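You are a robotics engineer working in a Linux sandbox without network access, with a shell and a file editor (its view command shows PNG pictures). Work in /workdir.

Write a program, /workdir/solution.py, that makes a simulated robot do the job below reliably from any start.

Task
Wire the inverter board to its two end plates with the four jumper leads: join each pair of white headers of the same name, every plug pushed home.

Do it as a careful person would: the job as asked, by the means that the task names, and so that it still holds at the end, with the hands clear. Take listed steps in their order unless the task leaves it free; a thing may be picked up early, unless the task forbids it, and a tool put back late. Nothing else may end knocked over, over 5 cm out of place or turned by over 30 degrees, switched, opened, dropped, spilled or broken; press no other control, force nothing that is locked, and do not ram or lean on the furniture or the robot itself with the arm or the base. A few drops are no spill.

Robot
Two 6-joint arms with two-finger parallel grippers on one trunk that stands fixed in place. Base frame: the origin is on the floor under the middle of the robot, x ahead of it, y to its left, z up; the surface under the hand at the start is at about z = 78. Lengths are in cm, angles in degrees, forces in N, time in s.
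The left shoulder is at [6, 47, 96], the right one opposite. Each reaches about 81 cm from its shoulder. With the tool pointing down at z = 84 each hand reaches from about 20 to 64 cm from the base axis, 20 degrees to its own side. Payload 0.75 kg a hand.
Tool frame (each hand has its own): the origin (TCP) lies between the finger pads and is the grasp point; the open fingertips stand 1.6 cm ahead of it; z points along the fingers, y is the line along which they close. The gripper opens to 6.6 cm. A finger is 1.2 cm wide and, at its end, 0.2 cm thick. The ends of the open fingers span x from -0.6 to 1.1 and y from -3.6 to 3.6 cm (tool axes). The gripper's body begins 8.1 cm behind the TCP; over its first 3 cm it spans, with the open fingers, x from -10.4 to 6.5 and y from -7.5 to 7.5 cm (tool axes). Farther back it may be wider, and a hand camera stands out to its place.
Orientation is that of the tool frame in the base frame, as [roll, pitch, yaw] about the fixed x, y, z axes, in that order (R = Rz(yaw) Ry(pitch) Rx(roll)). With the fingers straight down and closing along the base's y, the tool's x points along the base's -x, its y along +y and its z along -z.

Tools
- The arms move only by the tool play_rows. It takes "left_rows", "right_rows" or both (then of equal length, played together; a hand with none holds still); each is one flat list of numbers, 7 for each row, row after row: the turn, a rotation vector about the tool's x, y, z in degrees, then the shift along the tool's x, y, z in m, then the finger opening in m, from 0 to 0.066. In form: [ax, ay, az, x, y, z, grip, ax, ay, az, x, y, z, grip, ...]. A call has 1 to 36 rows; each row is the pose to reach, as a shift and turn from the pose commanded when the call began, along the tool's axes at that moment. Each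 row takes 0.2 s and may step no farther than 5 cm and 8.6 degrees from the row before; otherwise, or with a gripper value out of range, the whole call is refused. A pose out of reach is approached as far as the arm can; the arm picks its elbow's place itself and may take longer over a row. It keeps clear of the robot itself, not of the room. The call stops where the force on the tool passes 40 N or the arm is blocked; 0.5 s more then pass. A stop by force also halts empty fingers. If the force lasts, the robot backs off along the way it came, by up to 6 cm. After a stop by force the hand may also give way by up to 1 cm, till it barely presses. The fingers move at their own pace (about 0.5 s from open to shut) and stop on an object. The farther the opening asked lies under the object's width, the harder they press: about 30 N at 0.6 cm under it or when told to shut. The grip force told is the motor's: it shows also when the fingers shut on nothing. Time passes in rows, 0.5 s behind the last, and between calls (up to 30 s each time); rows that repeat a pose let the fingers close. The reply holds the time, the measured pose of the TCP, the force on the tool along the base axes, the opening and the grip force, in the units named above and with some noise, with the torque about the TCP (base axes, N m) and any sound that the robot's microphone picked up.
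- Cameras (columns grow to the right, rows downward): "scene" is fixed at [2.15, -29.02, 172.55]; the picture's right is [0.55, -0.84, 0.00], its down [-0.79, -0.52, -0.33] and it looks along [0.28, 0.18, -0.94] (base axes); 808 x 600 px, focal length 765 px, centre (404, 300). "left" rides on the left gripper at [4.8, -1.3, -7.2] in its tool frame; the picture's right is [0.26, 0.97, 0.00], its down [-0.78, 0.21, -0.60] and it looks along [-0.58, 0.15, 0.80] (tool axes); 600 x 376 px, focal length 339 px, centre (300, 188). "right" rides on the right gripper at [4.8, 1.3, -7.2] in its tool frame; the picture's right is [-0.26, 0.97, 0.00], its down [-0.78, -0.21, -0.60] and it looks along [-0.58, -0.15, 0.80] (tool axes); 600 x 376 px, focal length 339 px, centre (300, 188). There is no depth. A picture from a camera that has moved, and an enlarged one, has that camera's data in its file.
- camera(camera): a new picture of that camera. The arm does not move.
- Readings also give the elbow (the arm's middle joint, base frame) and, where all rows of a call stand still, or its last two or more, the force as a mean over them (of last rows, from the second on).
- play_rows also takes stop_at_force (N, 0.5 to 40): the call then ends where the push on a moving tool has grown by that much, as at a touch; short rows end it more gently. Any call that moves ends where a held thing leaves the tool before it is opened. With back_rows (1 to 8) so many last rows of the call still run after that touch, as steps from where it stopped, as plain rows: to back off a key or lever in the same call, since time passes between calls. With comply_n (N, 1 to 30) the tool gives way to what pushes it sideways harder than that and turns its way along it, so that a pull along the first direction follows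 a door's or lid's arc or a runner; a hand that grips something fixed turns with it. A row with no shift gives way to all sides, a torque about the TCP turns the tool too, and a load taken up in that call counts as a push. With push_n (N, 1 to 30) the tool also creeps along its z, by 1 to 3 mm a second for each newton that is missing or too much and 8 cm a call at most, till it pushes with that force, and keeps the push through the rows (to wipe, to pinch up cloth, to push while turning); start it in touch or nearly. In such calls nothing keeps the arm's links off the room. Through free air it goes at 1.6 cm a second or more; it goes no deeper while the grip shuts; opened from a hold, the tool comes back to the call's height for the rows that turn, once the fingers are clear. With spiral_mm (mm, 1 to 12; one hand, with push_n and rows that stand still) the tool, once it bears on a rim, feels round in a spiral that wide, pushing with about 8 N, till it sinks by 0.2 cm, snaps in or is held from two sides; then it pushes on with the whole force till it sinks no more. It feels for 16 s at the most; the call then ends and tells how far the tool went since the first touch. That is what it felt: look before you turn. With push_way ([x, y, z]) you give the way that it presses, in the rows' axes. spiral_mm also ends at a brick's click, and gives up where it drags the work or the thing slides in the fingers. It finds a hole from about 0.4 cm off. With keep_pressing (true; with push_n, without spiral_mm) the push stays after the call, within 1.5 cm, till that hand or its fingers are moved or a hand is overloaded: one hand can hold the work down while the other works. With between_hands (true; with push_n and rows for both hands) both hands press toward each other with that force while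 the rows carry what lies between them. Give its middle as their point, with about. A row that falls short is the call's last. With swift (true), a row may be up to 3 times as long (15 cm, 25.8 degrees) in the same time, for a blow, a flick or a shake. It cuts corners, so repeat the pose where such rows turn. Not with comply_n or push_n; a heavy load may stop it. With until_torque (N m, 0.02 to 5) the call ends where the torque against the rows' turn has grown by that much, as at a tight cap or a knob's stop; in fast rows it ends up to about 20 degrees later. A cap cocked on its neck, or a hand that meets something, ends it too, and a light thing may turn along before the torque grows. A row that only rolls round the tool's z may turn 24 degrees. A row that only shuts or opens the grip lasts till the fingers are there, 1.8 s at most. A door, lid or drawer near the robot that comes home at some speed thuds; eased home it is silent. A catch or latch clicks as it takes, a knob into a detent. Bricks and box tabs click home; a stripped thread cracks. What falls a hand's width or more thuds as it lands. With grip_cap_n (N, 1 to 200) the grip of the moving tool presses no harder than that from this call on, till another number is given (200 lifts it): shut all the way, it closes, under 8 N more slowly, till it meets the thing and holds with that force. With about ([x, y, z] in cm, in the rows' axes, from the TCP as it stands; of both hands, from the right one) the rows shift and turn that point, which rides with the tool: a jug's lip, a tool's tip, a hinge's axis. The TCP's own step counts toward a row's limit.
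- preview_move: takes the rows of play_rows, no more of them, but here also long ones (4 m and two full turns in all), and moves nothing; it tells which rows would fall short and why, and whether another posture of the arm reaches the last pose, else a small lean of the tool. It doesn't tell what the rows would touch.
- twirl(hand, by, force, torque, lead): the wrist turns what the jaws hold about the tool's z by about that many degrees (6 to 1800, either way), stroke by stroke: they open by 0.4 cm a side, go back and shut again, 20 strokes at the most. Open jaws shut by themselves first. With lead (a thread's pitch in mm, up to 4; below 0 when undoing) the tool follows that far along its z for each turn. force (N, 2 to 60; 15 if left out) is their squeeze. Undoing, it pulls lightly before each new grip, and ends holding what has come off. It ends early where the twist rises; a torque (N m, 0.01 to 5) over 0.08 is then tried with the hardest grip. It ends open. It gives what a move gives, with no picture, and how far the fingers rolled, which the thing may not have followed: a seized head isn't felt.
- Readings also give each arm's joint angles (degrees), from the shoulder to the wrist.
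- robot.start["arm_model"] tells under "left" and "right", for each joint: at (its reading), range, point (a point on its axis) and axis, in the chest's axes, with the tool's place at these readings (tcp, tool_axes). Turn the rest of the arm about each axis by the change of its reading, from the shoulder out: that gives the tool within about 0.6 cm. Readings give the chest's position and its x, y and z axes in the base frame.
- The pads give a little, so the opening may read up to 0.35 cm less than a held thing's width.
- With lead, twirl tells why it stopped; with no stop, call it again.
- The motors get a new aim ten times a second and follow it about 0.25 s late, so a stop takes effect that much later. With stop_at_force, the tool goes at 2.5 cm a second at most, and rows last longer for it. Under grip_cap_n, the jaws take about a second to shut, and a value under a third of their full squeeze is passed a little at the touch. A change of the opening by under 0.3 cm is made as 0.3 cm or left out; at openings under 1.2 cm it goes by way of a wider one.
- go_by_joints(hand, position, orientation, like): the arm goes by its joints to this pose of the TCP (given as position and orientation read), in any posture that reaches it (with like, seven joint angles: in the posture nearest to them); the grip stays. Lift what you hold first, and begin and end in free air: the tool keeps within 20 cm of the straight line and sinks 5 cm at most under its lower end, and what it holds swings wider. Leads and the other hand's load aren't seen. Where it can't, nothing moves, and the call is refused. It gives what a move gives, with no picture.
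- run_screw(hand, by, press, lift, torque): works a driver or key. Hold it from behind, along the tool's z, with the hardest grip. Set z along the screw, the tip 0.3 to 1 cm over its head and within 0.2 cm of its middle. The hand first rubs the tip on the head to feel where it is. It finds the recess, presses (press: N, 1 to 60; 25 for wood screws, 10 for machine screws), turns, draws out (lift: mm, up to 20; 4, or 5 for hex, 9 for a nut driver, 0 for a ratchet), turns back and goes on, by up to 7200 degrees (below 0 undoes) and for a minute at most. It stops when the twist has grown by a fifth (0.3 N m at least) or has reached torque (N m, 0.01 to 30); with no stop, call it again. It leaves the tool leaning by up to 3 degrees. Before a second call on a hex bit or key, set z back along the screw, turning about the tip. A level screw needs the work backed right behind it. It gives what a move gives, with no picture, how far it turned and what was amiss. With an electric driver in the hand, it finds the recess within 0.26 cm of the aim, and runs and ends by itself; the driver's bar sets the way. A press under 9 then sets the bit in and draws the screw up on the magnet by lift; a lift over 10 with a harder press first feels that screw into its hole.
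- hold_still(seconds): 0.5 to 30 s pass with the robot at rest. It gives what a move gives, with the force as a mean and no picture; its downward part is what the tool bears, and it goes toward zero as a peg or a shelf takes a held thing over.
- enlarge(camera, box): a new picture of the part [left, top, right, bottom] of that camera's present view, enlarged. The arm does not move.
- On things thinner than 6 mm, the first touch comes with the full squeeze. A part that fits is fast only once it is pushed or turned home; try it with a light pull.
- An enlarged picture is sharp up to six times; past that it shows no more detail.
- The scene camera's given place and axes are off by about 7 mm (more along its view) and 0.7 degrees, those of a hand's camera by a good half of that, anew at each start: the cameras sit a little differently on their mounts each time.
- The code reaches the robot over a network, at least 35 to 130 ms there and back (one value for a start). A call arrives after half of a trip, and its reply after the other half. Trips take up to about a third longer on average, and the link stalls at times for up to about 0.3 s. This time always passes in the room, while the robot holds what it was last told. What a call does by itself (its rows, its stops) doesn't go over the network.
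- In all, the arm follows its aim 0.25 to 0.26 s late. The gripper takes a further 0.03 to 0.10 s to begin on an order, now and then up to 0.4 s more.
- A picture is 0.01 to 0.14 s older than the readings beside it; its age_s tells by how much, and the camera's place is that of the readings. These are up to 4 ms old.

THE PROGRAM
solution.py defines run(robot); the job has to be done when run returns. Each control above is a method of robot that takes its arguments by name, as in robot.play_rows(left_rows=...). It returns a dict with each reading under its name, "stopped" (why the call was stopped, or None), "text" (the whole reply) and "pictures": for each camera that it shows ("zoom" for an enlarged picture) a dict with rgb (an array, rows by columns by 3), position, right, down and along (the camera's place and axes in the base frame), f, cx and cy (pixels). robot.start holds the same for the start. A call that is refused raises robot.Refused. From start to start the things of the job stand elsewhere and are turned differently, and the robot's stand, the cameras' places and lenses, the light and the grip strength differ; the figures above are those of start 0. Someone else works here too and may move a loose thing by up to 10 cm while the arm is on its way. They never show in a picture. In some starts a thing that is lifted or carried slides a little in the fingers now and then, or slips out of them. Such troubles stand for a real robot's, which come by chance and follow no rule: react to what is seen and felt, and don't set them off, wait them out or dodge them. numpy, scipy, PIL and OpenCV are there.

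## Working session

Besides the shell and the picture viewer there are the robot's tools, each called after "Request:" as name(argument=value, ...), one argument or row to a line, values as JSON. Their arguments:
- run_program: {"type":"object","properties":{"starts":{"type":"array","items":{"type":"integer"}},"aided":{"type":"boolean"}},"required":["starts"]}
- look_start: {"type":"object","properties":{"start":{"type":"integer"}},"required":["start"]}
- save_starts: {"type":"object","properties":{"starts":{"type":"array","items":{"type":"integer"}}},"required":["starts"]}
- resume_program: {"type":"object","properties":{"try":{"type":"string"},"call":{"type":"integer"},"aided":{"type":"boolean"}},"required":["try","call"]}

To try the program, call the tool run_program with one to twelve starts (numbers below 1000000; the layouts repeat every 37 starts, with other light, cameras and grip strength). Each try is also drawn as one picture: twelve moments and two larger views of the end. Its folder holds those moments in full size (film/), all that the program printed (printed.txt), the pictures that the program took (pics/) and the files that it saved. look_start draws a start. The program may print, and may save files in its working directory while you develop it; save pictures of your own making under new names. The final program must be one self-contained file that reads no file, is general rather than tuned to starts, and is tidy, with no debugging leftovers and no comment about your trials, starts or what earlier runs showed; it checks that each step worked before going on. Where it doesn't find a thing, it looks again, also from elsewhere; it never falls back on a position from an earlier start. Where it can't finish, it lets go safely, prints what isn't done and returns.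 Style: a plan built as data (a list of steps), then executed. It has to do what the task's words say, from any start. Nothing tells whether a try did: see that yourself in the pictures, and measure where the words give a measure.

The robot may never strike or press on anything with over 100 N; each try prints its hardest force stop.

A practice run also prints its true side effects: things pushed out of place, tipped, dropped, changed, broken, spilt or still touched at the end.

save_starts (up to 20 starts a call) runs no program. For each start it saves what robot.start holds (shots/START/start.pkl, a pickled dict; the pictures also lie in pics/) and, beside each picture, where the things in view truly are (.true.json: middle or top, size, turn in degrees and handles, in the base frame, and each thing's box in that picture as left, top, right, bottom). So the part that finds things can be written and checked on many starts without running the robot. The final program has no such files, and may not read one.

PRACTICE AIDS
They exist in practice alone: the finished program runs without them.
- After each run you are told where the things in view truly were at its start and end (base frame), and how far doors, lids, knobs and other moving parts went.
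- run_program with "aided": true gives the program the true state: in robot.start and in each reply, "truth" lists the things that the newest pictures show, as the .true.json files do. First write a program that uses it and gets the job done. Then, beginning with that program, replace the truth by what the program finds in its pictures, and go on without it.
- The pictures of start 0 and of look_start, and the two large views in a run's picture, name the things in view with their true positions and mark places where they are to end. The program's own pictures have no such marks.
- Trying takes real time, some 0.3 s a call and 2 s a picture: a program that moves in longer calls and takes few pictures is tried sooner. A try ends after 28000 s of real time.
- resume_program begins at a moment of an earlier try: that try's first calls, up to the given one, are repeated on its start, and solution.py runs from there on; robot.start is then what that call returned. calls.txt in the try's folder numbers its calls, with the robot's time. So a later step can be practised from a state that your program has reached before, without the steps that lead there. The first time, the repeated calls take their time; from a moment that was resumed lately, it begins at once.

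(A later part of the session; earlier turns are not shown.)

```bash
cd /workdir && cat src/10_base.py src/20_arm.py
```

```text
import itertools

import cv2
import numpy as np
from scipy.spatial.transform import Rotation

X, Y, Z = np.eye(3)
BENCH = 78.0            # height of the bench top
OPEN = 6.6              # widest finger opening


# ---------------------------------------------------------------- geometry

def unit(v):
    v = np.asarray(v, float)
    return v / np.linalg.norm(v, axis=-1, keepdims=True)


def frame(axes=np.eye(3), origin=(0, 0, 0)):
    """A 4x4 pose from its axes (columns) and its origin."""
    T = np.eye(4)
    T[:3, :3], T[:3, 3] = axes, origin
    return T


def shift(v):
    return frame(origin=v)


def turn(axis, degrees):
    return frame(Rotation.from_rotvec(unit(axis) * np.radians(degrees)).as_matrix())


def turn_about(point, axis, degrees):
    return shift(point) @ turn(axis, degrees) @ shift(-np.asarray(point))


def inverse(T):
    return frame(T[:3, :3].T, -T[:3, :3].T @ T[:3, 3])


def place(T, points):
    return np.asarray(points, float) @ T[:3, :3].T + T[:3, 3]


def rotvec(R):
    return Rotation.from_matrix(R[:3, :3]).as_rotvec()


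def nudge(T, step):
    """T moved by step[:3] and turned about its own origin by step[3:] (base axes, radians)."""
    return frame(Rotation.from_rotvec(step[3:6]).as_matrix() @ T[:3, :3], T[:3, 3] + step[:3])


def offset(A, B):
    """The step that nudges pose A onto pose B."""
    return np.r_[B[:3, 3] - A[:3, 3], rotvec(B[:3, :3] @ A[:3, :3].T)]


def gap(A, B):
    """Distance (cm) and angle (degrees) between two poses."""
    step = offset(A, B)
    return np.linalg.norm(step[:3]), np.degrees(np.linalg.norm(step[3:]))


def axes_from(x, z):
    """Right-handed axes with the given z and an x as near to the given one as may be."""
    z = unit(z)
    y = unit(np.cross(z, x))
    return np.c_[np.cross(y, z), y, z]


class Trouble(Exception):
    """A step did not work."""


class Stopped(Trouble):
    """A move was cut short."""


class Astray(Trouble):
    """The free plug of a lead that is in at one end cannot be taken where it is."""


class Covered(Trouble):
    """A lead has to wait for one that lies on it."""


# ---------------------------------------------------------------- arms

class Chain:
    """Kinematics of one arm, from the robot's own arm model."""
    JOINTS = [0, 1, 3, 4, 5, 6]
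    WEIGHT = np.array([1, 1, 1, 15, 15, 15.0])

    def __init__(self, start, side):
        model = start['arm_model'][side]
        chest = frame(np.array(start['chest axes']).T, start['chest position'])
        self.rest = np.radians(model['at'])[self.JOINTS]
        self.limits = np.radians(model['range'])[self.JOINTS]
        self.limits[4, 0] = np.radians(1)       # the wrist stays bent to one side
        self.points = place(chest, model['point'])[self.JOINTS]
        self.axes = unit(np.array(model['axis'])[self.JOINTS] @ chest[:3, :3].T)
        tool_axes = Rotation.from_matrix(np.array(model['tool_axes']).T).as_matrix()
        self.tool = chest @ frame(tool_axes, model['tcp'])

    def forward(self, q):
        """Tool pose and Jacobian at joint angles q."""
        T, points, axes = np.eye(4), [], []
        turns = Rotation.from_rotvec(self.axes * (q - self.rest)[:, None]).as_matrix()
        for point, axis, R in zip(self.points, self.axes, turns):
            points.append(place(T, point))
            axes.append(T[:3, :3] @ axis)
            T = T @ frame(R, point - R @ point)
        T = T @ self.tool
        return T, np.vstack([np.cross(axes, T[:3, 3] - np.array(points)).T, np.transpose(axes)])

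    def pose(self, q):
        return self.forward(q)[0]

    def solve(self, T, q):
        """Joint angles near q that give tool pose T, or None."""
        for _ in range(40):
            now, J = self.forward(q)
            error, J = offset(now, T) * self.WEIGHT, J * self.WEIGHT[:, None]
            if np.linalg.norm(error) < 1e-3:
                return q
            step = np.linalg.solve(J.T @ J + 0.05 * np.eye(6), J.T @ error)
            q = q + step / max(1.0, np.abs(step).max() / 0.4)
        return None

    def margin(self, q):
        """Degrees left to the nearest joint limit."""
        return np.degrees(np.minimum(q - self.limits[:, 0], self.limits[:, 1] - q).min())

    def posture(self, T):
        """The usual posture (elbow up, wrist not flipped) for tool pose T, or None."""
        wrist = place(T, [0, 0, -20]) - self.points[0]
        heading = np.arctan2(wrist[1], wrist[0]) * self.axes[0, 2]
        for roll in (0.0, -1.5, 1.5):
            q = self.solve(T, np.array([heading, 0.6, 1.6, roll, 1.0, 0.0]))
            if q is None:
                continue
            q = (q + np.pi) % (2 * np.pi) - np.pi
            if q[4] < 0:
                q[3:] = (np.array([q[3] + np.pi, -q[4], q[5] + np.pi]) + np.pi) % (2 * np.pi) - np.pi
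            if self.margin(q) > 0:
                return q
        return None

    def carry(self, q, point, target):
        """q with its first three joints changed so that a point of the tool lies at target."""
        q = q.copy()
        for _ in range(20):
            T, J = self.forward(q)
            lever = T[:3, :3] @ point
            error = target - T[:3, 3] - lever
            if np.linalg.norm(error) < 1e-3:
                break
            J = J[:3, :3] + np.cross(J[3:, :3].T, lever).T
            q[:3] += np.linalg.solve(J.T @ J + 0.5 * np.eye(3), J.T @ error)
        return q


class Arm:
    """One arm: its readings, and moves that allow for its soft, sticky joints."""
    TRAIL = np.radians([0.18, 0.7, 0.4, 0.2, 0.3, 0.3])     # how far a joint stops short of its aim
    STIFFNESS = np.array([62, 260, 280, 55, 115, 15.0])     # N m for each radian between a joint and its aim
    TIP = np.array([0.25, 0.0, 1.3])                        # the point that paths are laid out for

    def __init__(self, robot, side):
        self.robot, self.side = robot, side
        self.sign = 1 if side == 'left' else -1
        self.chain = Chain(robot.start, side)
        self.read(robot.start)
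        self.aim = self.q.copy()        # the joint angles last asked for
        self.unsure = False             # whether the robot may have changed its aim by itself
        self.grip = min(self.width, OPEN)

    def read(self, reply):
        """Take over the readings of a reply."""
        side = self.side
        self.reply = reply
        self.pose = frame(Rotation.from_euler('xyz', reply[side + '_orientation'], degrees=True).as_matrix(),
                          reply[side + '_position'])
        self.width = reply[side + '_grip_width']
        self.force = np.array(reply[side + '_contact_force'])
        rough = np.radians(reply[side + '_joint angles'])[Chain.JOINTS]
        fine = self.chain.solve(self.pose, rough)
        self.q = fine if fine is not None and np.abs(fine - rough).max() < 0.02 else rough
        return reply

    def play(self, path, grip=None):
        """Run through a list of joint aims."""
        if grip is not None:
            self.grip = grip
        for first in range(0, len(path), 36):
            part = path[first:first + 36]
            back = inverse(self.chain.pose(self.aim))
            rows = []
            for q in part:
                step = back @ self.chain.pose(q)
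                rows += [*np.degrees(rotvec(step)), *step[:3, 3] / 100, self.grip / 100]
            reply = self.read(self.robot.play_rows(**{self.side + '_rows': [float(v) for v in rows]}))
            self.aim = part[-1].copy()
            if reply['stopped']:
                self.aim, self.unsure = self.q.copy(), True
                raise Stopped(f'the {self.side} arm was stopped')
        return reply

    def renew_aim(self):
        """In free air, where the arm is not where it was sent: swing it to and fro to find the robot's own aim."""
        distance, angle = gap(self.pose, self.chain.pose(self.aim))
        if self.unsure or distance > 1.2 or angle > 2.5:
            middle, trails = self.aim, []
            for swing in -1, 1, -1:
                self.play([middle + swing * 1.6 * self.TRAIL] * 2)
                trails.append(self.aim - self.q)
            DBG('renew', distance, angle, np.degrees(np.mean(trails[1:], 0)))
            self.aim, self.unsure = self.aim - np.mean(trails[1:], 0), False
            self.play([middle] * 2)

    def wait(self, seconds):
        self.read(self.robot.hold_still(seconds=seconds))

    def spaced(self, path, pace):
        """A path from the present aim, cut into rows of at most pace cm."""
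        rows, last = [], self.aim
        for q in path:
            distance, angle = gap(self.chain.pose(last), self.chain.pose(q))
            count = int(np.ceil(max(distance / pace, angle / min(7.0, 4 * pace),
                                    np.degrees(np.abs(q - last).max()) / 10, 1e-6)))
            rows += list(np.linspace(last, q, count + 1)[1:])
            last = q
        return rows

    def leading(self, q, since):
        """The aim that brings the joints to q when they come from since."""
        return q + self.TRAIL * np.clip((q - since) / np.radians(0.2), -1, 1)

    def route(self, via, q_end):
        """Joint path on which the fingertips follow the points via, then go to posture q_end."""
        points = np.array([place(self.pose, self.TIP), *via, place(self.chain.pose(q_end), self.TIP)])
        lengths = np.r_[0, np.cumsum(np.linalg.norm(np.diff(points, axis=0), axis=1) + 1e-3)]
        count = int(max(lengths[-1] / 2.5, np.degrees(np.abs(q_end - self.q).max()) / 6)) + 1
        path = []
        for share in np.linspace(0, 1, count + 1)[1:-1]:
            target = [np.interp(share * lengths[-1], lengths, column) for column in points.T]
            path.append(self.chain.carry(self.q + share * (q_end - self.q), self.TIP, target))
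        return path + [q_end]

    def go(self, T, via=(), grip=None, pace=3.0):
        """Move the tool to pose T; the wrist turns evenly on the way."""
        near = gap(self.pose, T)[1] < 15
        q_end = self.chain.solve(T, self.q) if near else self.chain.posture(T)
        if q_end is None or self.chain.margin(q_end) < 1:
            raise Trouble(f'the {self.side} hand cannot reach {np.round(T[:3, 3], 1)}')
        path = self.route(via, q_end)
        path[-1] = self.leading(q_end, path[-2] if len(path) > 1 else self.q)
        return self.play(self.spaced(path, pace), grip)

    def land(self, T, start):
        """Come slowly from pose start to pose T, aiming off by what the first half of the way has shown."""
        half = nudge(start, offset(start, T) / 2)
        self.go(half, pace=0.5)
        self.go(shift(0.7 * offset(self.pose, half)[:3]) @ T, pace=0.3)

    def bear(self, T, force, point, rows=4):
        """Aim at pose T, which is near, and beyond it so far that a point of the tool pushes with this force."""
        start = self.pose @ shift(point)
        step = offset(start, T @ shift(point))
        path = [self.q]
        for share in np.arange(1, rows + 1) / rows:
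            path.append(self.chain.solve(nudge(start, share * step) @ shift(-point), path[-1]))
            if path[-1] is None or self.chain.margin(path[-1]) < 0:
                raise Trouble(f'the {self.side} hand cannot reach {np.round(T[:3, 3], 1)}')
        J = self.chain.forward(path[-1])[1]
        torques = (J[:3] + np.cross(J[3:].T, T[:3, :3] @ point).T).T @ force / 100
        beyond = self.leading(path[-1], self.q) - path[-1] + torques / self.STIFFNESS
        aims = np.array(path[1:]) + np.linspace(self.aim - self.q, beyond, rows + 1)[1:]
        self.unsure |= self.chain.margin(aims[-1]) < 1
        return self.play(self.spaced(aims, 2.0) + [aims[-1]] * 2)

    def relax(self):
        """Stop pushing: aim at where the joints are."""
        for _ in range(2):
            self.play(self.spaced([self.q], 1.0) + [self.q])

    def reach(self, T):
        """Degrees to spare in the joints at tool pose T; below zero when it is out of reach."""
        q = self.chain.posture(T)
        return -1.0 if q is None else self.chain.margin(q)

    def set_grip(self, width):
        """Move the fingers; where they meet something fixed, the hand gives way and they go on."""
        for _ in range(2):
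            try:
                return self.play([self.aim] * 3, width)
            except Stopped:
                pass
        return self.play([self.aim] * 3, width)
```

```bash
cd /workdir && cat src/30_vision.py src/35_shapes.py src/40_hand.py
```

```text
# ---------------------------------------------------------------- fitting shapes to pictures

WHITE, BRIGHT, GREEN = 0, 1, 2      # channels: the least and the greatest of the three colours, and green
BORDER = 150                        # the farthest that an outline is slid, in pixels


class View:
    """A picture with its camera. What is found in it is in the base frame as that hand reads it."""

    def __init__(self, picture):
        self.rgb = np.asarray(picture['rgb'], np.float32)
        axes = np.array([picture['right'], picture['down'], picture['along']], float).T
        self.pose = frame(Rotation.from_matrix(axes).as_matrix(), picture['position'])
        self.eye = self.pose[:3, 3]
        self.f = float(picture['f'])
        self.centre = np.array([picture['cx'], picture['cy']], float)
        self.size = np.array(self.rgb.shape[1::-1])
        smooth = cv2.GaussianBlur(self.rgb, (0, 0), 0.7)
        self.channels = [smooth.min(2), smooth.max(2), smooth[..., 1].copy()]
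        self.hidden = np.zeros(self.rgb.shape[:2], np.uint8)
        self.slopes = {}

    def local(self, points):
        return (np.asarray(points, float) - self.eye) @ self.pose[:3, :3]

    def pixels(self, points):
        p = self.local(points)
        return self.centre + self.f * p[..., :2] / np.maximum(p[..., 2:], 0.3)

    def rays(self, pixels):
        flat = (np.asarray(pixels, float) - self.centre) / self.f
        return unit(np.concatenate([flat, np.ones_like(flat[..., :1])], -1)) @ self.pose[:3, :3].T

    def on_level(self, pixels, height):
        rays = self.rays(pixels)
        return self.eye + rays * (height - self.eye[2]) / np.minimum(rays[..., 2:], -1e-3)

    def scale(self, point):
        """Pixels per cm at a point."""
        return self.f / max(self.local(point)[2], 0.3)

    def hide(self, corners, margin=3):
        """Mark the part of the picture that a convex body covers."""
        hull = cv2.convexHull(np.clip(self.pixels(corners), -2e4, 2e4).astype(np.int32))
        cv2.fillConvexPoly(self.hidden, hull, 1)
        cv2.polylines(self.hidden, [hull], True, 1, 2 * margin)

    def shows(self, pixels, border=3):
        inside = np.all((pixels > border) & (pixels < self.size - border), -1)
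        u = np.clip(pixels, 0, self.size - 1).astype(int)
        return inside & (self.hidden[u[..., 1], u[..., 0]] == 0)

    def slope(self, channel, blur):
        """The channel's gradient, squashed to a length under one, with an empty border."""
        if (channel, blur) not in self.slopes:
            image = cv2.GaussianBlur(self.channels[channel], (0, 0), blur)
            g = np.dstack([cv2.Sobel(image, -1, 1, 0, scale=1 / 8), cv2.Sobel(image, -1, 0, 1, scale=1 / 8)])
            g /= np.linalg.norm(g, axis=2, keepdims=True) + 8 / blur
            g[self.hidden > 0] = 0
            self.slopes[channel, blur] = np.pad(g, ((BORDER, BORDER), (BORDER, BORDER), (0, 0)))
        return self.slopes[channel, blur]


def lookup(image, pixels):
    u = (pixels - 0.5).astype(np.float32)
    return cv2.remap(image, u[..., 0], u[..., 1], cv2.INTER_LINEAR, borderMode=cv2.BORDER_REPLICATE)


class Part:
    """A convex piece of a shape, lighter (sign 1) or darker (-1) than what lies round it."""

    def __init__(self, name, corners, channel=WHITE, sign=1, facing=None, behind=(), keep=None):
        self.name, self.corners = name, np.array(corners, float)
        self.channel, self.sign, self.facing, self.behind, self.keep = channel, sign, facing, behind, keep


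def moved(shape, T, tag):
    """A copy of a shape at pose T, with its parts' names tagged."""
    return [Part((tag, part.name), place(T, part.corners), part.channel, part.sign,
                 None if part.facing is None else T[:3, :3] @ part.facing, [(tag, name) for name in part.behind])
            for part in shape]


def block(x, y, z, bevel=0.0):
    """Corners of a box with bevelled edges, given its three ranges."""
    corners = []
    for ends in itertools.product((0, 1), repeat=3):
        corner = np.array([span[end] for span, end in zip((x, y, z), ends)], float)
        inward = bevel * (1 - 2 * np.array(ends))
        corners += [corner + inward * (1 - axis) for axis in np.eye(3)] if bevel else [corner]
    return np.array(corners)


def outside(hull, pixels, margin):
    """Which pixels lie farther than margin outside a convex polygon."""
    edges = np.roll(hull, -1, 0) - hull
    normals = edges[:, ::-1] * [1, -1] / (np.linalg.norm(edges, axis=1, keepdims=True) + 1e-9)
    normals *= np.sign(np.sum(normals * (hull - hull.mean(0)), 1, keepdims=True))
    return np.max(np.sum((pixels[:, None] - hull) * normals, 2), 1) > margin


class Outline:
    """Points on the edges that a shape at pose T shows in a view, with their light-to-dark normals."""

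    def __init__(self, view, shape, T, spacing=4.0):
        hulls, rows = {}, [np.zeros((0, 7))]
        for part in shape:
            world = place(T, part.corners)
            flat = view.pixels(world)
            if view.local(world)[:, 2].min() < 1.5 or (flat.max(0) < 0).any() or (flat.min(0) > view.size).any():
                continue
            if part.facing is not None and unit(view.eye - world[0]) @ T[:3, :3] @ part.facing < 0.12:
                continue
            order = cv2.convexHull(flat.astype(np.float32), returnPoints=False).ravel()
            hulls[part.name] = part.corners[order], flat[order]
        for index, part in enumerate(shape):
            if part.name not in hulls:
                continue
            corners, flat = hulls[part.name]
            along = np.roll(flat, -1, 0) - flat
            lengths = np.linalg.norm(along, axis=1)
            counts = np.where(lengths > 4, np.clip(lengths // spacing, 1, 60), 0).astype(int)
            edge = np.repeat(np.arange(len(flat)), counts)
            if not len(edge):
                continue
            share = np.concatenate([(np.arange(n) + 0.75) / (n + 0.5) for n in counts])[:, None]
            points = corners[edge] + share * (np.roll(corners, -1, 0) - corners)[edge]
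            normals = along[edge, ::-1] * [1, -1] / lengths[edge, None]
            normals *= part.sign * np.sign(np.sum(normals * (flat[edge] - flat.mean(0)), 1, keepdims=True))
            pixels = view.pixels(place(T, points))
            good = view.shows(pixels)
            for name in part.behind:
                if name in hulls:
                    good &= outside(hulls[name][1], pixels, 1.5)
            if part.keep:
                good &= part.keep(points)
            rows.append(np.c_[points, normals, np.full((len(edge), 2), [part.channel, index])][good])
        table = np.vstack(rows)
        self.view, self.points, self.normals = view, table[:, :3], table[:, 3:5]
        self.channel, self.part = table[:, 5].astype(int), table[:, 6].astype(int)
        self.pixels = view.pixels(place(T, self.points))

    def measure(self, reach):
        """For each point, how far along its normal the picture's edge lies (nan where there is none)."""
        if not len(self.points):
            return np.zeros(0)
        steps = np.arange(-reach - 1.5, reach + 1.51, 0.5)
        line = self.pixels[:, None] + self.normals[:, None] * steps[:, None]
        side = self.normals[:, None, ::-1] * [1, -1]
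        profile = np.zeros(line.shape[:2])
        for channel in np.unique(self.channel):
            rows = self.channel == channel
            profile[rows] = sum(lookup(self.view.channels[channel], line[rows] + k * side[rows]) for k in (-1.5, 0, 1.5)) / 3
        drop, steps = (profile[:, :-4] - profile[:, 4:]) / 2, steps[2:-2]
        before, here, after = drop[:, :-2], drop[:, 1:-1], drop[:, 2:]
        merit = np.where((here >= before) & (here > after) & (here > 2.0), np.sqrt(np.abs(here)), 0)
        merit = merit * np.exp(-0.5 * (steps[1:-1] / reach) ** 2)
        best = np.arange(len(drop)), merit.argmax(1)
        fine = 0.25 * (before[best] - after[best]) / np.minimum(before[best] - 2 * here[best] + after[best], -1e-6)
        return np.where(merit[best] > 0, steps[1:-1][best[1]] + fine, np.nan)

    def slide(self, reach, blur):
        """The shift in the picture that best lays the outline on edges, and how well (0 to 1)."""
        reach = int(reach)
        total = np.zeros((2 * reach + 1, 2 * reach + 1), np.float32)
        for channel in np.unique(self.channel):
            slope = self.view.slope(channel, blur)
            rows = self.channel == channel
            for (u, v), normal in zip(self.pixels[rows].astype(int) + BORDER - reach, self.normals[rows].astype(np.float32)):
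                total += np.maximum(-slope[v:v + 2 * reach + 1, u:u + 2 * reach + 1] @ normal, 0) ** 2
        v, u = np.unravel_index(total.argmax(), total.shape)
        return np.array([u - reach, v - reach], float), total[v, u] / (len(self.points) + 10)


class Fit:
    """A pose found by fit(), with the share of each part's outline that lies on edges."""

    def __init__(self, pose, shape, parts, hits, spread):
        self.pose, self.spread = pose, spread
        self.count = len(hits)
        self.score = hits.sum() / (len(hits) + 5)
        self.merit = 3 * hits.sum() - 2 * len(hits)
        self.parts = {shape[i].name: hits[parts == i].mean() for i in np.unique(parts)}

    def support(self, name, unseen=0.0):
        return self.parts.get(name, unseen)


def fit(views, shape, T, sigma, reaches, prior=None, axes=np.eye(3)):
    """Move a shape from pose T onto the edges in the views.

    reaches are the search widths (cm) of the rounds; sigma (cm, degrees; along axes) ties the pose to prior.
    """
    prior = T if prior is None else prior
    sigma = np.r_[np.ones(3) * sigma[0], np.radians(np.ones(3) * sigma[1])]
    tie = np.kron(np.eye(2), axes.T) / sigma[:, None]
    bloom, normal = 0.0, np.eye(7)
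    for reach in reaches:
        seen = []
        for view in views:
            outline = Outline(view, shape, T)
            width = max(2.0, reach * view.scale(T[:3, 3]))
            found = outline.measure(width)
            good = np.isfinite(found)
            edges = outline.pixels[good] + outline.normals[good] * found[good, None]
            seen.append((view, outline.points[good], outline.normals[good], edges, max(0.5, width / 4)))
        for _ in range(4):
            rows, wants = [np.c_[tie, np.zeros(6)], np.eye(7)[6:] / 0.3], [tie @ offset(T, prior), [-bloom / 0.3]]
            for view, points, normals, edges, noise in seen:
                world = place(T, points)
                p = view.local(world)
                pull = np.c_[normals, -np.sum(normals * p[:, :2], 1) / p[:, 2]] * view.f / p[:, 2:] @ view.pose[:3, :3].T
                miss = np.sum((edges - view.pixels(world)) * normals, 1) - bloom
                weight = 1 / (1 + (miss / noise / 1.5) ** 2) / (2 * noise)
                rows.append(np.c_[pull, np.cross(world - T[:3, 3], pull), np.ones(len(p))] * weight[:, None])
                wants.append(miss * weight)
            A = np.vstack(rows)
            normal = A.T @ A
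            step = np.linalg.solve(normal, A.T @ np.concatenate(wants))
            T, bloom = nudge(T, step), bloom + step[6]
    outlines = [Outline(view, shape, T) for view in views]
    hits = np.concatenate([np.abs(outline.measure(2.5) - bloom) < 1.0 for outline in outlines])
    spread = np.sqrt(np.diag(np.linalg.inv(normal)))
    return Fit(T, shape, np.concatenate([outline.part for outline in outlines]), hits, spread)


def seek(view, shape, poses, reach, keep=1, blur=1.5):
    """The best few of these poses, each first slid across the view by up to reach cm."""
    ranked = []
    for T in poses:
        scale = view.scale(T[:3, 3])
        move, merit = Outline(view, shape, T, 4 * blur).slide(min(reach * scale, BORDER), blur)
        ranked.append((merit, shift(view.pose[:3, :2] @ move / scale) @ T))
    return [T for _, T in sorted(ranked, key=lambda entry: -entry[0])[:keep]]


# ---------------------------------------------------------------- the parts' shapes

# A plug's x is its key side (the one with the stripe and the rib), its z points to its tip.
NOSE_TIP = np.array([0, 0, 0.978])
PIVOT = np.array([0, 0, -0.8])                              # about where it turns between the fingers
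PLUG_BODY = block((-0.426, 0.426), (-0.538, 0.538), (-0.978, 0.098), 0.06)
PLUG_NOSE = np.vstack([block((-0.313, 0.313), (-0.47, 0.47), (0.098, 0.88)),
                       block((-0.313, 0.313), (-0.4, 0.4), (0.88, 0.978))])
STRIPE = block((0.437, 0.437), (-0.183, 0.183), (-0.91, 0.044))
PLUG = [Part('body', PLUG_BODY, behind=['nose']), Part('nose', PLUG_NOSE, behind=['body']),
        Part('stripe', STRIPE, sign=-1, facing=X)]
STUB = [[0.13 * np.cos(a), 0.13 * np.sin(a), z] for a in np.arange(8) * np.pi / 4 for z in (-2.2, -0.978)]
WIRED_PLUG = PLUG + [Part('wire', STUB, GREEN, -1, behind=['body'], keep=lambda p: np.abs(p[:, 2] + 1.6) < 0.55)]
WIRE = 19.0                                                 # length of a lead between its plugs

# The jig's z is up and its x points away from the robot; its origin is on the line of the headers' mouths.
SLOTS = np.array([18.0, 14.0, 8.0, 4.0, -4.0, -8.0, -14.0, -18.0])
RIM = 2.4                                                   # height of the mouths over the bench
HEADER = block((-0.614, 0.484), (-0.644, 0.644), (-1.015, 0.0), 0.02)
MOUTH = block((-0.35, 0.33), (-0.49, 0.49), (-0.015, -0.015))
LABEL = block((-2.477, -1.471), (-1.5, 1.5), (-1.8, -1.8))
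SEATED = frame(np.diag([-1.0, 1.0, -1.0]), [0, 0, 0.1])     # a plug that is home, in its header's frame
SOCKET = place(inverse(SEATED), HEADER)                     # the header round such a plug, in the plug's frame
SEATED_PLUG = [Part('body', PLUG_BODY, behind=['header']), Part('header', SOCKET, behind=['body']), PLUG[2]]


def jig_shape(origin, plugged=()):
    """Headers, labels and the plugs that are in, with the point y = origin as their origin."""
    parts = []
    for slot, y in enumerate(SLOTS - origin):
        parts += [Part(('header', slot), HEADER + y * Y, behind=[('plug', slot)]),
                  Part(('label', slot), LABEL + y * Y, BRIGHT)]
        if slot in plugged:
            parts.append(Part(('plug', slot), place(SEATED, PLUG_BODY) + y * Y, behind=[('header', slot)]))
    return parts


def finger_corners(width, side, length):
    """The last length cm of one finger, in the tool frame."""
    return [[x, side * (width / 2 + y), 1.6 - back] for back in (0, length)
            for x in (-0.25 - 0.354 * back, 0.75 + 0.188 * back) for y in (0.095 * back, 0.166 + 0.454 * back)]


def finger_shape(width):
    return [Part(side, finger_corners(width, side, 2.0), BRIGHT, -1, keep=lambda p: p[:, 2] > -0.35) for side in (1, -1)]


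# Outer points of the gripper without its fingertips: fingers, rail, camera, mount and wrist.
GRIPPER = np.vstack([finger_corners(2.2, 1, 3.0)[4:], finger_corners(2.2, -1, 3.0)[4:],
                     block((-2.7, 3.1), (-3.7, 3.7), (-5.0, -5.0)), block((-2.2, 2.2), (-3.8, 3.8), (-8.0, -10.5)),
                     block((-1.6, 1.6), (-5.7, 5.7), (-8.0, -10.5)), block((-1.0, 1.0), (-7.6, 7.6), (-8.0, -10.5)),
                     block((-11.2, -7.0), (-2.4, 2.4), (-10.5, -14.5)), block((-3.5, 3.5), (-3.5, 3.5), (-16.0, -22.0))])
CAMERA = block((0.2, 2.0), (-0.9, 0.9), (-1.6, 0.0))        # its housing, from the camera's place

# What stands on the bench, as boxes in the jig's frame: bench, plate, boards, parts, chart.
FIXTURES = np.array([[(-99, -99, -99), (99, 99, -RIM)], [(-3.2, -21.2, -9), (12, 21.2, -1.7)],
                     [(-1.4, -20, -9), (12, 20, -1.0)], [(2.3, -21, -9), (12, 21, 3.0)], [(11, -1, -9), (30, 21, 10.2)]])


# ---------------------------------------------------------------- a hand with its camera

def pointing(heading, tilt):
    """Tool axes: tilted from straight down toward a heading, with the camera on the opposite side."""
    z = np.sin(np.radians(tilt)) * unit(heading) - np.cos(np.radians(tilt)) * Z
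    return axes_from(-unit(heading), z)


class Hand(Arm):
    """An arm with its camera. fingers is where that camera sees the tool, in the tool frame as read."""
    PICTURE = np.array([600.0, 376.0])

    def __init__(self, robot, side):
        super().__init__(robot, side)
        self.camera = inverse(self.pose) @ View(robot.start['pictures'][side]).pose
        self.focal = robot.start['pictures'][side]['f']
        self.fingers = np.eye(4)

    def view(self, picture, mask=True):
        view = View(picture)
        view.tool = view.pose @ inverse(self.camera)
        for side in (1, -1) * mask:
            view.hide(place(view.tool @ self.fingers, finger_corners(self.width, side, 6.0)))
        return view

    def enlarged(self, corner, zoom):
        box = [float(v) for v in (*corner, *(corner + self.PICTURE / zoom))]
        return self.robot.enlarge(camera=self.side, box=box)['pictures']['zoom']

    def look(self, at=None, zoom=1.0, mask=True):
        """A new view; with at and zoom, enlarged round that point."""
        if at is None:
            return self.view(self.robot.camera(camera=self.side)['pictures'][self.side], mask)
        p = place(inverse(self.pose @ self.camera), at)
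        size = self.PICTURE / zoom
        corner = np.clip(self.PICTURE / 2 + self.focal * p[:2] / p[2] - size / 2, 0, self.PICTURE - size)
        return self.view(self.enlarged(corner, zoom), mask)

    def scan(self, points, zoom):
        """The whole picture at zoom times the size, filled in with enlargements where it shows these points."""
        picture = dict(self.robot.camera(camera=self.side)['pictures'][self.side])
        plain = self.view(picture)
        pixels = plain.pixels(points)
        rgb = cv2.resize(plain.rgb, None, fx=zoom, fy=zoom, interpolation=cv2.INTER_CUBIC)
        width, height = plain.size
        for i, j in np.unique((pixels[plain.shows(pixels)] * zoom // plain.size).astype(int), axis=0):
            tile = np.asarray(self.enlarged(self.PICTURE * (i, j) / zoom, zoom)['rgb'], np.float32)
            patch = rgb[j * height:(j + 1) * height, i * width:(i + 1) * width]
            patch[:] = tile * patch.mean((0, 1)) / tile.mean((0, 1))
        picture.update(rgb=rgb, f=plain.f * zoom, cx=plain.centre[0] * zoom, cy=plain.centre[1] * zoom)
        return self.view(picture)

    def vantage(self, target, heading, slant, distance):
        """The tool pose from which the camera sees target above the fingers, slant degrees from straight down."""
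        axes = pointing(heading, slant - 19)
        eye = target - distance * pointing(heading, slant)[:, 2]
        return frame(axes, eye - axes @ self.camera[:3, 3])

    def find_fingers(self):
        """Measure where the camera sees the fingertips; the bench has to be behind them."""
        view = self.look(place(self.pose, [0.25, 0, 1.2]), 2.2, mask=False)
        shape = finger_shape(self.width)
        ray = unit(view.tool[:3, 3] - view.eye)
        starts = seek(view, shape, [shift(ray * d) @ view.tool for d in np.arange(-0.9, 1.0, 0.3)], 1.0, keep=2)
        best = max((fit([view], shape, T, (1.0, 0.4), (0.1, 0.06, 0.03, 0.02)) for T in starts), key=lambda f: f.score)
        DBG('fingers', view, shape, best, inverse(view.tool) @ best.pose)
        if best.score < 0.7:
            raise Trouble('the fingertips were not found in the picture')
        self.fingers = inverse(view.tool) @ best.pose

    def room(self, T, boxes):
        """The gripper's least distance from these boxes with the tool at pose T, both in the jig's frame."""
        points = place(T, np.vstack([GRIPPER, CAMERA + self.camera[:3, 3]]))[:, None]
        beyond = np.maximum(boxes[:, 0] - points, points - boxes[:, 1])
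        return (np.linalg.norm(np.maximum(beyond, 0), axis=2) + np.minimum(beyond.max(2), 0)).min()
```

```bash
cd /workdir && cat src/50_jig.py src/55_leads.py src/70_station.py
```

```text
# ---------------------------------------------------------------- finding the jig

def jig_guesses(view, slots, count=10):
    """Level poses of the jig that put these headers and labels on light patches, behind the mat's edge."""
    xs, ys = np.arange(28, 66, 0.25), np.arange(-50, 50, 0.25)

    def laid_flat(image, height):
        pixels = view.pixels(np.stack(np.broadcast_arrays(xs[:, None], ys, height), -1))
        return np.where(view.shows(pixels), np.log(lookup(cv2.blur(image, (3, 3)), pixels) + 30), np.nan)

    def stands_out(image, size, sides):
        middle = cv2.blur(np.nan_to_num(image), size)
        steps = np.sort([middle - np.roll(image, (-dx, -dy), (0, 1)) for dx, dy in sides], 0)
        return cv2.dilate(np.clip(np.nan_to_num(steps[len(steps) // 4]), 0, 0.4), np.ones((3, 3)))

    warmth = laid_flat(view.rgb[..., 0], BENCH + 0.6) - laid_flat(view.rgb[..., 1], BENCH + 0.6)
    signs = [(stands_out(laid_flat(view.channels[WHITE], BENCH + 2), (3, 3), [(5, 0), (-4, 0), (0, 7), (0, -7)]), 0, 0),
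             (stands_out(laid_flat(view.channels[BRIGHT], BENCH + 0.6), (9, 3), [(3, 0), (-4, 0)]), -2, 0),
             (stands_out(warmth, (3, 3), [(-8, 0), (-12, 0)]), -2, 2),
             (stands_out(warmth, (3, 3), [(-8, 0), (-12, 0)]), -2, -2)]
    found = []
    for yaw, stretch in itertools.product(np.arange(-10, 11, 2.0), (0.93, 1.0, 1.07)):
        total = 0
        for y, (image, dx, dy) in itertools.product((SLOTS[slots] - SLOTS[slots].mean()) * stretch, signs):
            move = np.round(place(turn(Z, yaw), [dx, y + dy, 0])[:2] / 0.25).astype(int)
            total = total + np.roll(image, -move, (0, 1))
        for i, j in np.argwhere((total == cv2.dilate(total, np.ones((9, 9)))) & (total > 0.6 * total.max())):
            found.append((total[i, j], shift([xs[i], ys[j], BENCH + RIM]) @ turn(Z, yaw)))
    guesses = []
    for _, T in sorted(found, key=lambda entry: -entry[0]):
        if len(guesses) < count and all(gap(T, other)[0] > 1.5 for other in guesses):
            guesses.append(T)
    return [T @ shift(-SLOTS[slots].mean() * Y) for T in guesses]


def fit_jig(view, guess, slots, reach, plugged=()):
    """The jig's pose near a guess: first from these slots alone, then from all that the view shows."""
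    middle = SLOTS[slots].mean()
    whole = jig_shape(middle, plugged)
    near = [part for part in whole if part.name[1] in slots]
    T = guess @ shift(middle * Y)
    ray = T[:3, 3] - view.eye
    poses = [shift(ray * depth) @ nudge(T, np.r_[0, 0, 0, unit(ray) * np.radians(roll)])
             for depth in (-0.08, -0.04, 0, 0.04, 0.08) for roll in (-4, -2, 0, 2, 4)]
    fits = [fit([view], near, start, (2, 4), (0.25, 0.2, 0.12, 0.08)) for start in seek(view, near, poses, reach, 2)]
    best = max(fits, key=lambda f: f.score)
    if best.score > 0.3:
        best = fit([view], whole, best.pose, (2, 4), (0.3, 0.2, 0.12, 0.08, 0.05), prior=T)
    best.pose = best.pose @ shift(-middle * Y)
    best.slots = [slot for slot in range(len(SLOTS))
                  if max(best.support(('header', slot)), best.support(('label', slot))) > 0.55]
    return best


def levelled(T):
    """The jig's pose with its known height and without tilt."""
    return frame(axes_from(T[:3, 0], Z), [T[0, 3], T[1, 3], BENCH + RIM])


def label_likeness(view, jig, first, second):
    """How alike two labels are in print and colour; zero where either is hidden."""
    across, along = np.meshgrid(np.linspace(-2.4, -1.55, 14), np.linspace(-1.35, 1.35, 44))
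    prints, hues = [], []
    for slot in first, second:
        pixels = view.pixels(place(jig, np.dstack([across, along + SLOTS[slot], np.full_like(along, -1.8)])))
        if view.shows(pixels).mean() < 0.9:
            return 0.0
        patch = cv2.GaussianBlur(lookup(view.rgb, pixels), (0, 0), 1.0)
        ink = patch.max(2) - patch.max(2).mean()
        prints.append(ink / np.sqrt(np.mean(ink ** 2) + 60))
        paper = np.percentile(patch, 80, axis=(0, 1))
        hues.append(paper / paper.max())
    return np.mean(prints[0] * prints[1]) - np.abs(hues[0] - hues[1]).sum()


# ---------------------------------------------------------------- finding plugs and leads

class Ground:
    """A patch of the bench as a view shows it, laid flat. Places on it are in the jig's frame."""
    CELLS = 16      # to the cm

    def __init__(self, view, jig, x_range, y_range, height):
        self.view, self.jig, self.height = view, jig, height - RIM
        self.corner = np.array([x_range[0], y_range[0]])
        xs, ys = np.arange(*x_range, 1 / self.CELLS), np.arange(*y_range, 1 / self.CELLS)
        self.points = np.stack(np.broadcast_arrays(xs[:, None], ys, self.height), -1)
        self.pixels = view.pixels(place(jig, self.points))
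        self.seen = view.shows(self.pixels)

    def disc(self, width):
        return cv2.getStructuringElement(cv2.MORPH_ELLIPSE, (int(width * self.CELLS) | 1,) * 2)

    def by_mat(self):
        """Which places have the mat round them; its colour is taken from in front of the jig."""
        colour = np.log(cv2.blur(lookup(self.view.rgb, self.pixels), (5, 5)) + 15)
        front = self.seen & np.all(np.abs(self.points[..., :2] - [-9, 0]) < [5, 25], -1)
        off = colour - np.median(colour[front], 0)
        mat = self.seen & (np.ptp(off, axis=2) < 0.25) & (np.abs(off[..., 1]) < 0.6)
        return cv2.blur(mat.astype(np.float32), (4 * self.CELLS,) * 2) > 0.2

    def white_spots(self, allowed=True):
        """Places (base frame) of the white things of about a plug's width, the fattest first."""
        white = lookup(self.view.channels[WHITE], self.pixels)
        around = cv2.morphologyEx(white, cv2.MORPH_OPEN, self.disc(2.8))
        mask = (white > 1.15 * around + 22) & self.seen
        depth = cv2.GaussianBlur(cv2.distanceTransform(mask.astype(np.uint8), cv2.DIST_L2, 3), (0, 0), 2) / self.CELLS
        peaks = np.argwhere((depth == cv2.dilate(depth, self.disc(1.2))) & (depth > 0.22) & allowed)
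        peaks = sorted(map(tuple, peaks), key=lambda cell: -depth[cell])
        return [place(self.jig, self.points[cell]) for cell in peaks]

    def wire_map(self):
        """From 0 to 1: how much darker than the mat beside it each place is."""
        green = lookup(self.view.channels[GREEN], self.pixels)
        mat = cv2.morphologyEx(np.minimum(green, 1.2 * np.median(green[self.seen])), cv2.MORPH_CLOSE, self.disc(0.9))
        return np.where(self.seen, np.clip(2 - 2 * green / (mat + 1), 0, 1), 0.3).astype(np.float32)

    def sample(self, image, points):
        return lookup(image, (points[..., :2] - self.corner)[..., ::-1] * self.CELLS + 0.5)


def resting(axes, view, spot, level):
    """The plug with these axes that the view shows at spot and whose lowest corner is on that level."""
    height = level - (np.vstack([PLUG_BODY, PLUG_NOSE]) @ axes[2]).min()
    return frame(axes, view.on_level(view.pixels(spot), height))


def flat_attitudes():
    return [axes_from(Z, place(turn(Z, yaw), X)) for yaw in range(0, 360, 12)]


def standing_attitudes(view, spot, toward):
    """Ways, with the stripe in view, in which a plug may stand at the end of a wire that arches toward +y or -y."""
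    usual = frame(axes_from([-0.92, -0.15 * toward, 0.35], [-0.35, 0.58 * toward, -0.72]))
    poses = [usual @ turn(X, a) @ turn(Y, b) @ turn(Z, c)
             for a, b, c in itertools.product(range(-36, 37, 12), range(-30, 31, 15), range(-36, 37, 18))]
    return [T[:3, :3] for T in poses if T[:3, 0] @ unit(view.eye - spot) > 0.4]


def find_plug(view, poses, reach, sigma=(1.5, (5, 5, 12))):
    """The best fit of a plug near any of these poses, whichever way it is rolled."""
    reaches = (0.15, 0.1, 0.06, 0.03)
    fits = [fit([view], WIRED_PLUG, T, sigma, reaches) for T in seek(view, WIRED_PLUG, poses, reach, 3)]
    best = max(fits, key=lambda f: f.merit)
    if best.score > 0.3:
        others = [best.pose @ turn(X, flip) @ turn(Z, roll) for flip in (0, 180) for roll in (0, 90, 180, 270)]
        best = max([best] + [fit([view], WIRED_PLUG, T, sigma, reaches) for T in others], key=lambda f: f.merit)
    return best


def find_standing(view, spot, toward, level):
    """The best fit of a plug that stands near spot, on that level or a little over it."""
    poses = [resting(axes, view, spot, level + height) for axes in standing_attitudes(view, spot, toward) for height in (0, 0.7)]
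    fits = [fit([view], WIRED_PLUG, T, (1.0, 8), (0.15, 0.1, 0.06, 0.03)) for T in seek(view, WIRED_PLUG, poses, 0.5, 8)]
    best = max(fits, key=lambda f: f.merit * (f.support('stripe') > 0.6), default=None)
    return best and fit([view], WIRED_PLUG, best.pose, (1.0, 8), (0.1, 0.06, 0.03, 0.02))


def find_plugs(ground, allowed, attitudes, limit=24):
    """The fits of all plugs on a patch of ground. attitudes(spot) gives the ways one might lie there."""
    view, found = ground.view, []
    for spot in ground.white_spots(allowed)[:limit]:
        pixel = view.pixels(spot)[None]
        hulls = [cv2.convexHull(view.pixels(place(f.pose, np.vstack([PLUG_BODY, PLUG_NOSE]))).astype(np.float32))
                 for f in found]
        if any(cv2.pointPolygonTest(hull, tuple(map(float, pixel[0])), False) > 0 for hull in hulls):
            continue
        level = spot[2] - ground.height - RIM
        best = find_plug(view, [resting(axes, view, spot, level) for axes in attitudes(spot)], 0.8)
        if best.score > 0.5 and all(gap(best.pose, f.pose)[0] > 0.8 for f in found):
            found.append(best)
    return found


class Lead:
    """A loose lead: its plugs' poses and the course of its wire, in the jig's frame."""

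    def __init__(self, plugs, wire):
        self.plugs, self.wire = plugs, wire
        bodies = [place(T, np.outer(np.linspace(-1, 1, 9), Z))[:, :2] for T in plugs]
        self.course = np.vstack([wire, *bodies])
        self.under = []         # the leads that lie on this one


def trace(ground, darkness, A, B):
    """The wire's course from plug A to plug B, and how well the picture bears it out."""
    share = np.linspace(0, 1, 77)[:, None]
    a, b = place(A, -Z), place(B, -Z)
    handles = a, a - A[:3, 2] * WIRE / 3.3, b - B[:3, 2] * WIRE / 3.3, b
    curve = sum(weight * share ** k * (1 - share) ** (3 - k) * point
                for k, (weight, point) in enumerate(zip((1, 3, 3, 1), handles)))[:, :2]
    steps = np.gradient(curve, axis=0)
    length = np.linalg.norm(steps, axis=1).sum()
    if abs(length - WIRE) > 2.5:
        return curve, 0.0
    across = unit(steps)[:, ::-1] * [1, -1]
    bends = np.sin(np.pi * share * np.arange(1, 5)).T[:, :, None] * across
    for blur, step in ((0.5, 0.25), (0.2, 0.08), (0.08, 0.03)):
        image = cv2.GaussianBlur(darkness, (0, 0), blur * ground.CELLS)
        for order in (0, 1, 0, 1, 2, 3) * 2:
            amounts = np.arange(-5, 6) * step / (order + 1)
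            tries = curve + amounts[:, None, None] * bends[order]
            curve = tries[np.argmax(ground.sample(image, tries).mean(1) - 0.003 * np.abs(amounts) * (order + 1))]
    return curve, ground.sample(image, curve[None]).mean() - 0.04 * abs(length - WIRE)


def wire_on(view, plug):
    """Whether a wire runs over the top of a plug that lies flat."""
    axes = axes_from(Z, plug[:3, 2])
    along, across = np.meshgrid(np.linspace(-0.9, 0.9, 25), np.linspace(-0.38, 0.38, 11))
    top = np.dstack([np.full_like(along, 0.4), across, along])
    green = lookup(view.channels[GREEN], view.pixels(place(frame(axes, plug[:3, 3]), top)))
    return np.mean(green < 0.42 * np.percentile(green, 80)) > 0.05


def find_leads(view, jig):
    """The loose leads that lie flat round the jig."""
    ground = Ground(view, jig, (-24, 10), (-44, 44), 0.3)
    off_jig = (ground.points[..., 0] < -3.0) | (np.abs(ground.points[..., 1]) > 21)
    fits = find_plugs(ground, off_jig & ground.by_mat(), lambda spot: flat_attitudes())
    plugs = []
    for found in fits:
        T, eye = inverse(jig) @ found.pose, place(inverse(jig), view.eye)
        ray = T[:3, 3] - eye
        plugs.append(frame(T[:3, :3], eye + ray * (0.44 - RIM - eye[2]) / ray[2]))
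    darkness = ground.wire_map()
    joins = [(*trace(ground, darkness, plugs[i], plugs[j]), i, j) for i, j in itertools.combinations(range(len(plugs)), 2)]
    leads, used = [], set()
    for wire, merit, i, j in sorted(joins, key=lambda entry: -entry[1]):
        if merit > 0.35 and not used & {i, j}:
            leads.append(Lead([plugs[i], plugs[j]], wire))
            leads[-1].merit = merit; leads[-1].fits = fits[i], fits[j]
            used |= {i, j}
    for i in set(range(len(plugs))) - used:
        if fits[i].score > 0.7 and fits[i].support('wire') > 0.6:
            leads.append(Lead([plugs[i]], place(plugs[i], np.outer(np.linspace(-1, -1 - WIRE, 77), Z))[:, :2]))
            leads[-1].merit = 0; leads[-1].fits = fits[i],
    for lead, other in itertools.permutations(leads, 2):
        for T in lead.plugs:
            local = place(inverse(T), np.c_[other.wire, np.full(len(other.wire), T[2, 3])])
            if np.any((np.abs(local[:, 2]) < 0.9) & (np.linalg.norm(local[:, :2], axis=1) < 0.5)):
                lower, upper = (lead, other) if wire_on(view, jig @ T) else (other, lead)
                lower.under.append(upper)
    DBG('leads', view, jig, leads, fits)
    return leads


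# ---------------------------------------------------------------- one hand's work

FACINGS = (0, 43), (-20, 35), (20, 50), (0, 25)     # veer and slant of the near looks at the headers
PUSHES = 4, 9, 14, 19, 24, 28                       # forces that a plug is pushed home with, in turn


def grasp(lean, depth=0.0):
    """The tool's pose in a plug's frame: on the body's sides, leaning from the key side toward the wire."""
    axes = axes_from(X + Z, [-np.cos(np.radians(lean)), 0, np.sin(np.radians(lean))])
    tips = [-depth, 0, -0.26 - 0.5 * np.cos(np.radians(lean))]
    return frame(axes, tips - axes @ [0.25, 0, 1.6])


def eased(plug, degrees):
    """A plug's pose turned about its body so that the line of the grip is nearer to level by so much."""
    y = plug[:3, 1] * np.sign(plug[2, 1] + 1e-9)
    return turn_about(place(plug, -0.5 * Z), np.cross(Z, y), min(degrees, np.degrees(np.arcsin(y[2])))) @ plug


def lies_flat(plug):
    return abs(plug[2, 2]) < 0.35


def lowest(plug):
    return place(plug, np.vstack([PLUG_BODY, PLUG_NOSE]))[:, 2].min()


def side_slots(sign):
    return [slot for slot, y in enumerate(SLOTS) if y * sign > 0]


class Station:
    """One hand and the four headers on its side. Poses are as this hand reads them."""

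    def __init__(self, hand, pairs, plugged):
        self.hand = hand
        self.pairs = pairs      # for each side, the pairs of slots to be joined, with the end plate's first
        self.plugged = plugged  # for each slot that has a plug in it, on either side, whether that is home
        self.slots = side_slots(hand.sign)
        self.jig = None
        self.held = None        # the held plug's pose in the tool frame
        self.origin = None      # the poses of the tool and of that plug when it was taken
        self.target = None      # the pose of the header that it is to go into
        self.least_lean = None  # the flattest that the tool may lie there

    # ---- getting about

    def header(self, slot):
        return self.jig @ shift(SLOTS[slot] * Y)

    def spare(self, slot, lean):
        """Degrees to spare in the joints on the way to a header with a plug that is held at this lean."""
        header = self.header(slot)
        return min(self.hand.reach(header @ SEATED @ grasp(lean)),
                   self.hand.reach(header @ shift([-4, 0, 4]) @ SEATED @ grasp(lean + 9)))

    def obstacles(self):
        """Boxes in the jig's frame round what stands fast, and round the wires, which give way."""
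        headers = [[(-0.7, y - 0.7, -9), (0.6, y + 0.7, 1.2 * (slot in self.plugged))] for slot, y in enumerate(SLOTS)]
        wires = [[(-0.5, SLOTS[max(pair)], -9), (2.0, SLOTS[min(pair)], 8.5)]
                 for pairs in self.pairs.values() for pair in pairs if set(pair) <= set(self.plugged)]
        wires += [[(-0.2, SLOTS[slot] - 0.2, -9), (0.2, SLOTS[slot] + 0.2, 5.0)] for slot in self.plugged]
        return np.vstack([FIXTURES, headers]), np.array([FIXTURES[0], *wires])

    def travel(self, T, grip=None):
        """Go to pose T by a way that keeps clear of the jig and of the wires that stand on it."""
        hand = self.hand
        ends = [place(pose, hand.TIP) for pose in (hand.pose, T)]
        front = np.inf if self.jig is None else self.jig[0, 3] - 7
        drawn = [np.array([min(p[0], front) if p[2] < BENCH + 15 else p[0], p[1], p[2]]) for p in ends]
        high = [np.array([p[0], p[1], max(p[2], BENCH + 15)]) for p in drawn]
        hand.go(T, [drawn[0], *high, drawn[1]], grip)
        hand.renew_aim()

    def overlook(self, x, y):
        return frame(pointing(-self.hand.sign * Y, -5), [x, y, BENCH + 26])

    def stand_by(self, ahead=-11.5, aside=36):
        """Go high up and to the side, from where the camera sees along the jig's front."""
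        sign = self.hand.sign
        x, y = (41, 30 * sign) if self.jig is None else place(self.jig, [ahead, aside * sign, 0])[:2]
        self.travel(self.overlook(x, y), OPEN)

    def back_off(self):
        """Put down what is held and draw the hand back from whatever it is at."""
        hand = self.hand
        self.put_back()
        if place(hand.pose, hand.TIP)[2] < BENCH + 6:
            self.let_go()

    def withdraw(self):
        for _ in range(3):
            try:
                self.back_off()
                return self.stand_by()
            except Trouble as trouble:
                print(f'{self.hand.side} hand, drawing back: {trouble}')

    # ---- the jig

    def search_jig(self, view):
        fits = [fit_jig(view, guess, self.slots, 0.8, self.plugged) for guess in jig_guesses(view, self.slots)]
        best = max(fits, key=lambda f: (len(f.slots), f.score), default=None)
        if best:
            DBG('jig', view, jig_shape(0, self.plugged), best, best.pose)
        return best.pose if best and len(best.slots) >= 6 and best.score > 0.5 else None

    def find_jig(self):
        hand = self.hand
        everywhere = np.array(list(itertools.product(range(30, 64, 2), range(-44, 44, 2), [BENCH])))
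        for x, y in ((41, 30), (48, 26), (33, 26), (41, 42), (44, 16)):
            self.travel(self.overlook(x, y * hand.sign), OPEN)
            found = self.search_jig(hand.scan(everywhere, 2))
            if found is not None:
                self.jig = levelled(found)
                return
        raise Trouble('the jig was not found')

    def face_headers(self, veer, slant):
        """A near view of this side's headers and labels, and the jig's pose in it or None."""
        hand = self.hand
        middle = SLOTS[self.slots].mean() * Y
        self.travel(hand.vantage(place(self.jig, middle), place(turn(Z, veer * hand.sign), X), slant, 21), OPEN)
        view = hand.scan(place(self.jig, np.outer(np.linspace(1, 21, 11) * hand.sign, Y) - X), 2)
        found = fit_jig(view, self.jig, self.slots, 3.0, self.plugged)
        DBG('face', view, jig_shape(0, self.plugged), found, found.pose)
        if len(set(found.slots) & set(self.slots)) < 3:
            return view, None
        self.jig = levelled(found.pose @ shift(middle)) @ shift(-middle)
        return view, found.pose

    def read_labels(self):
        """Pair each header of the end plate with the board's header of the same name."""
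        outer, inner, *board = sorted(self.slots, key=lambda slot: -abs(SLOTS[slot]))
        choices = [[(outer, board[0]), (inner, board[1])], [(outer, board[1]), (inner, board[0])]]
        votes = np.zeros(2)
        for veer, slant in FACINGS:
            view, jig = self.face_headers(veer, slant)
            if jig is not None:
                votes += [sum(label_likeness(view, jig, *pair) for pair in choice) for choice in choices]
            DBG('votes', votes)
            if np.ptp(votes) > 0.8:
                self.pairs[self.hand.side] = choices[votes.argmax()]
                return
        raise Trouble('the labels could not be read')
```

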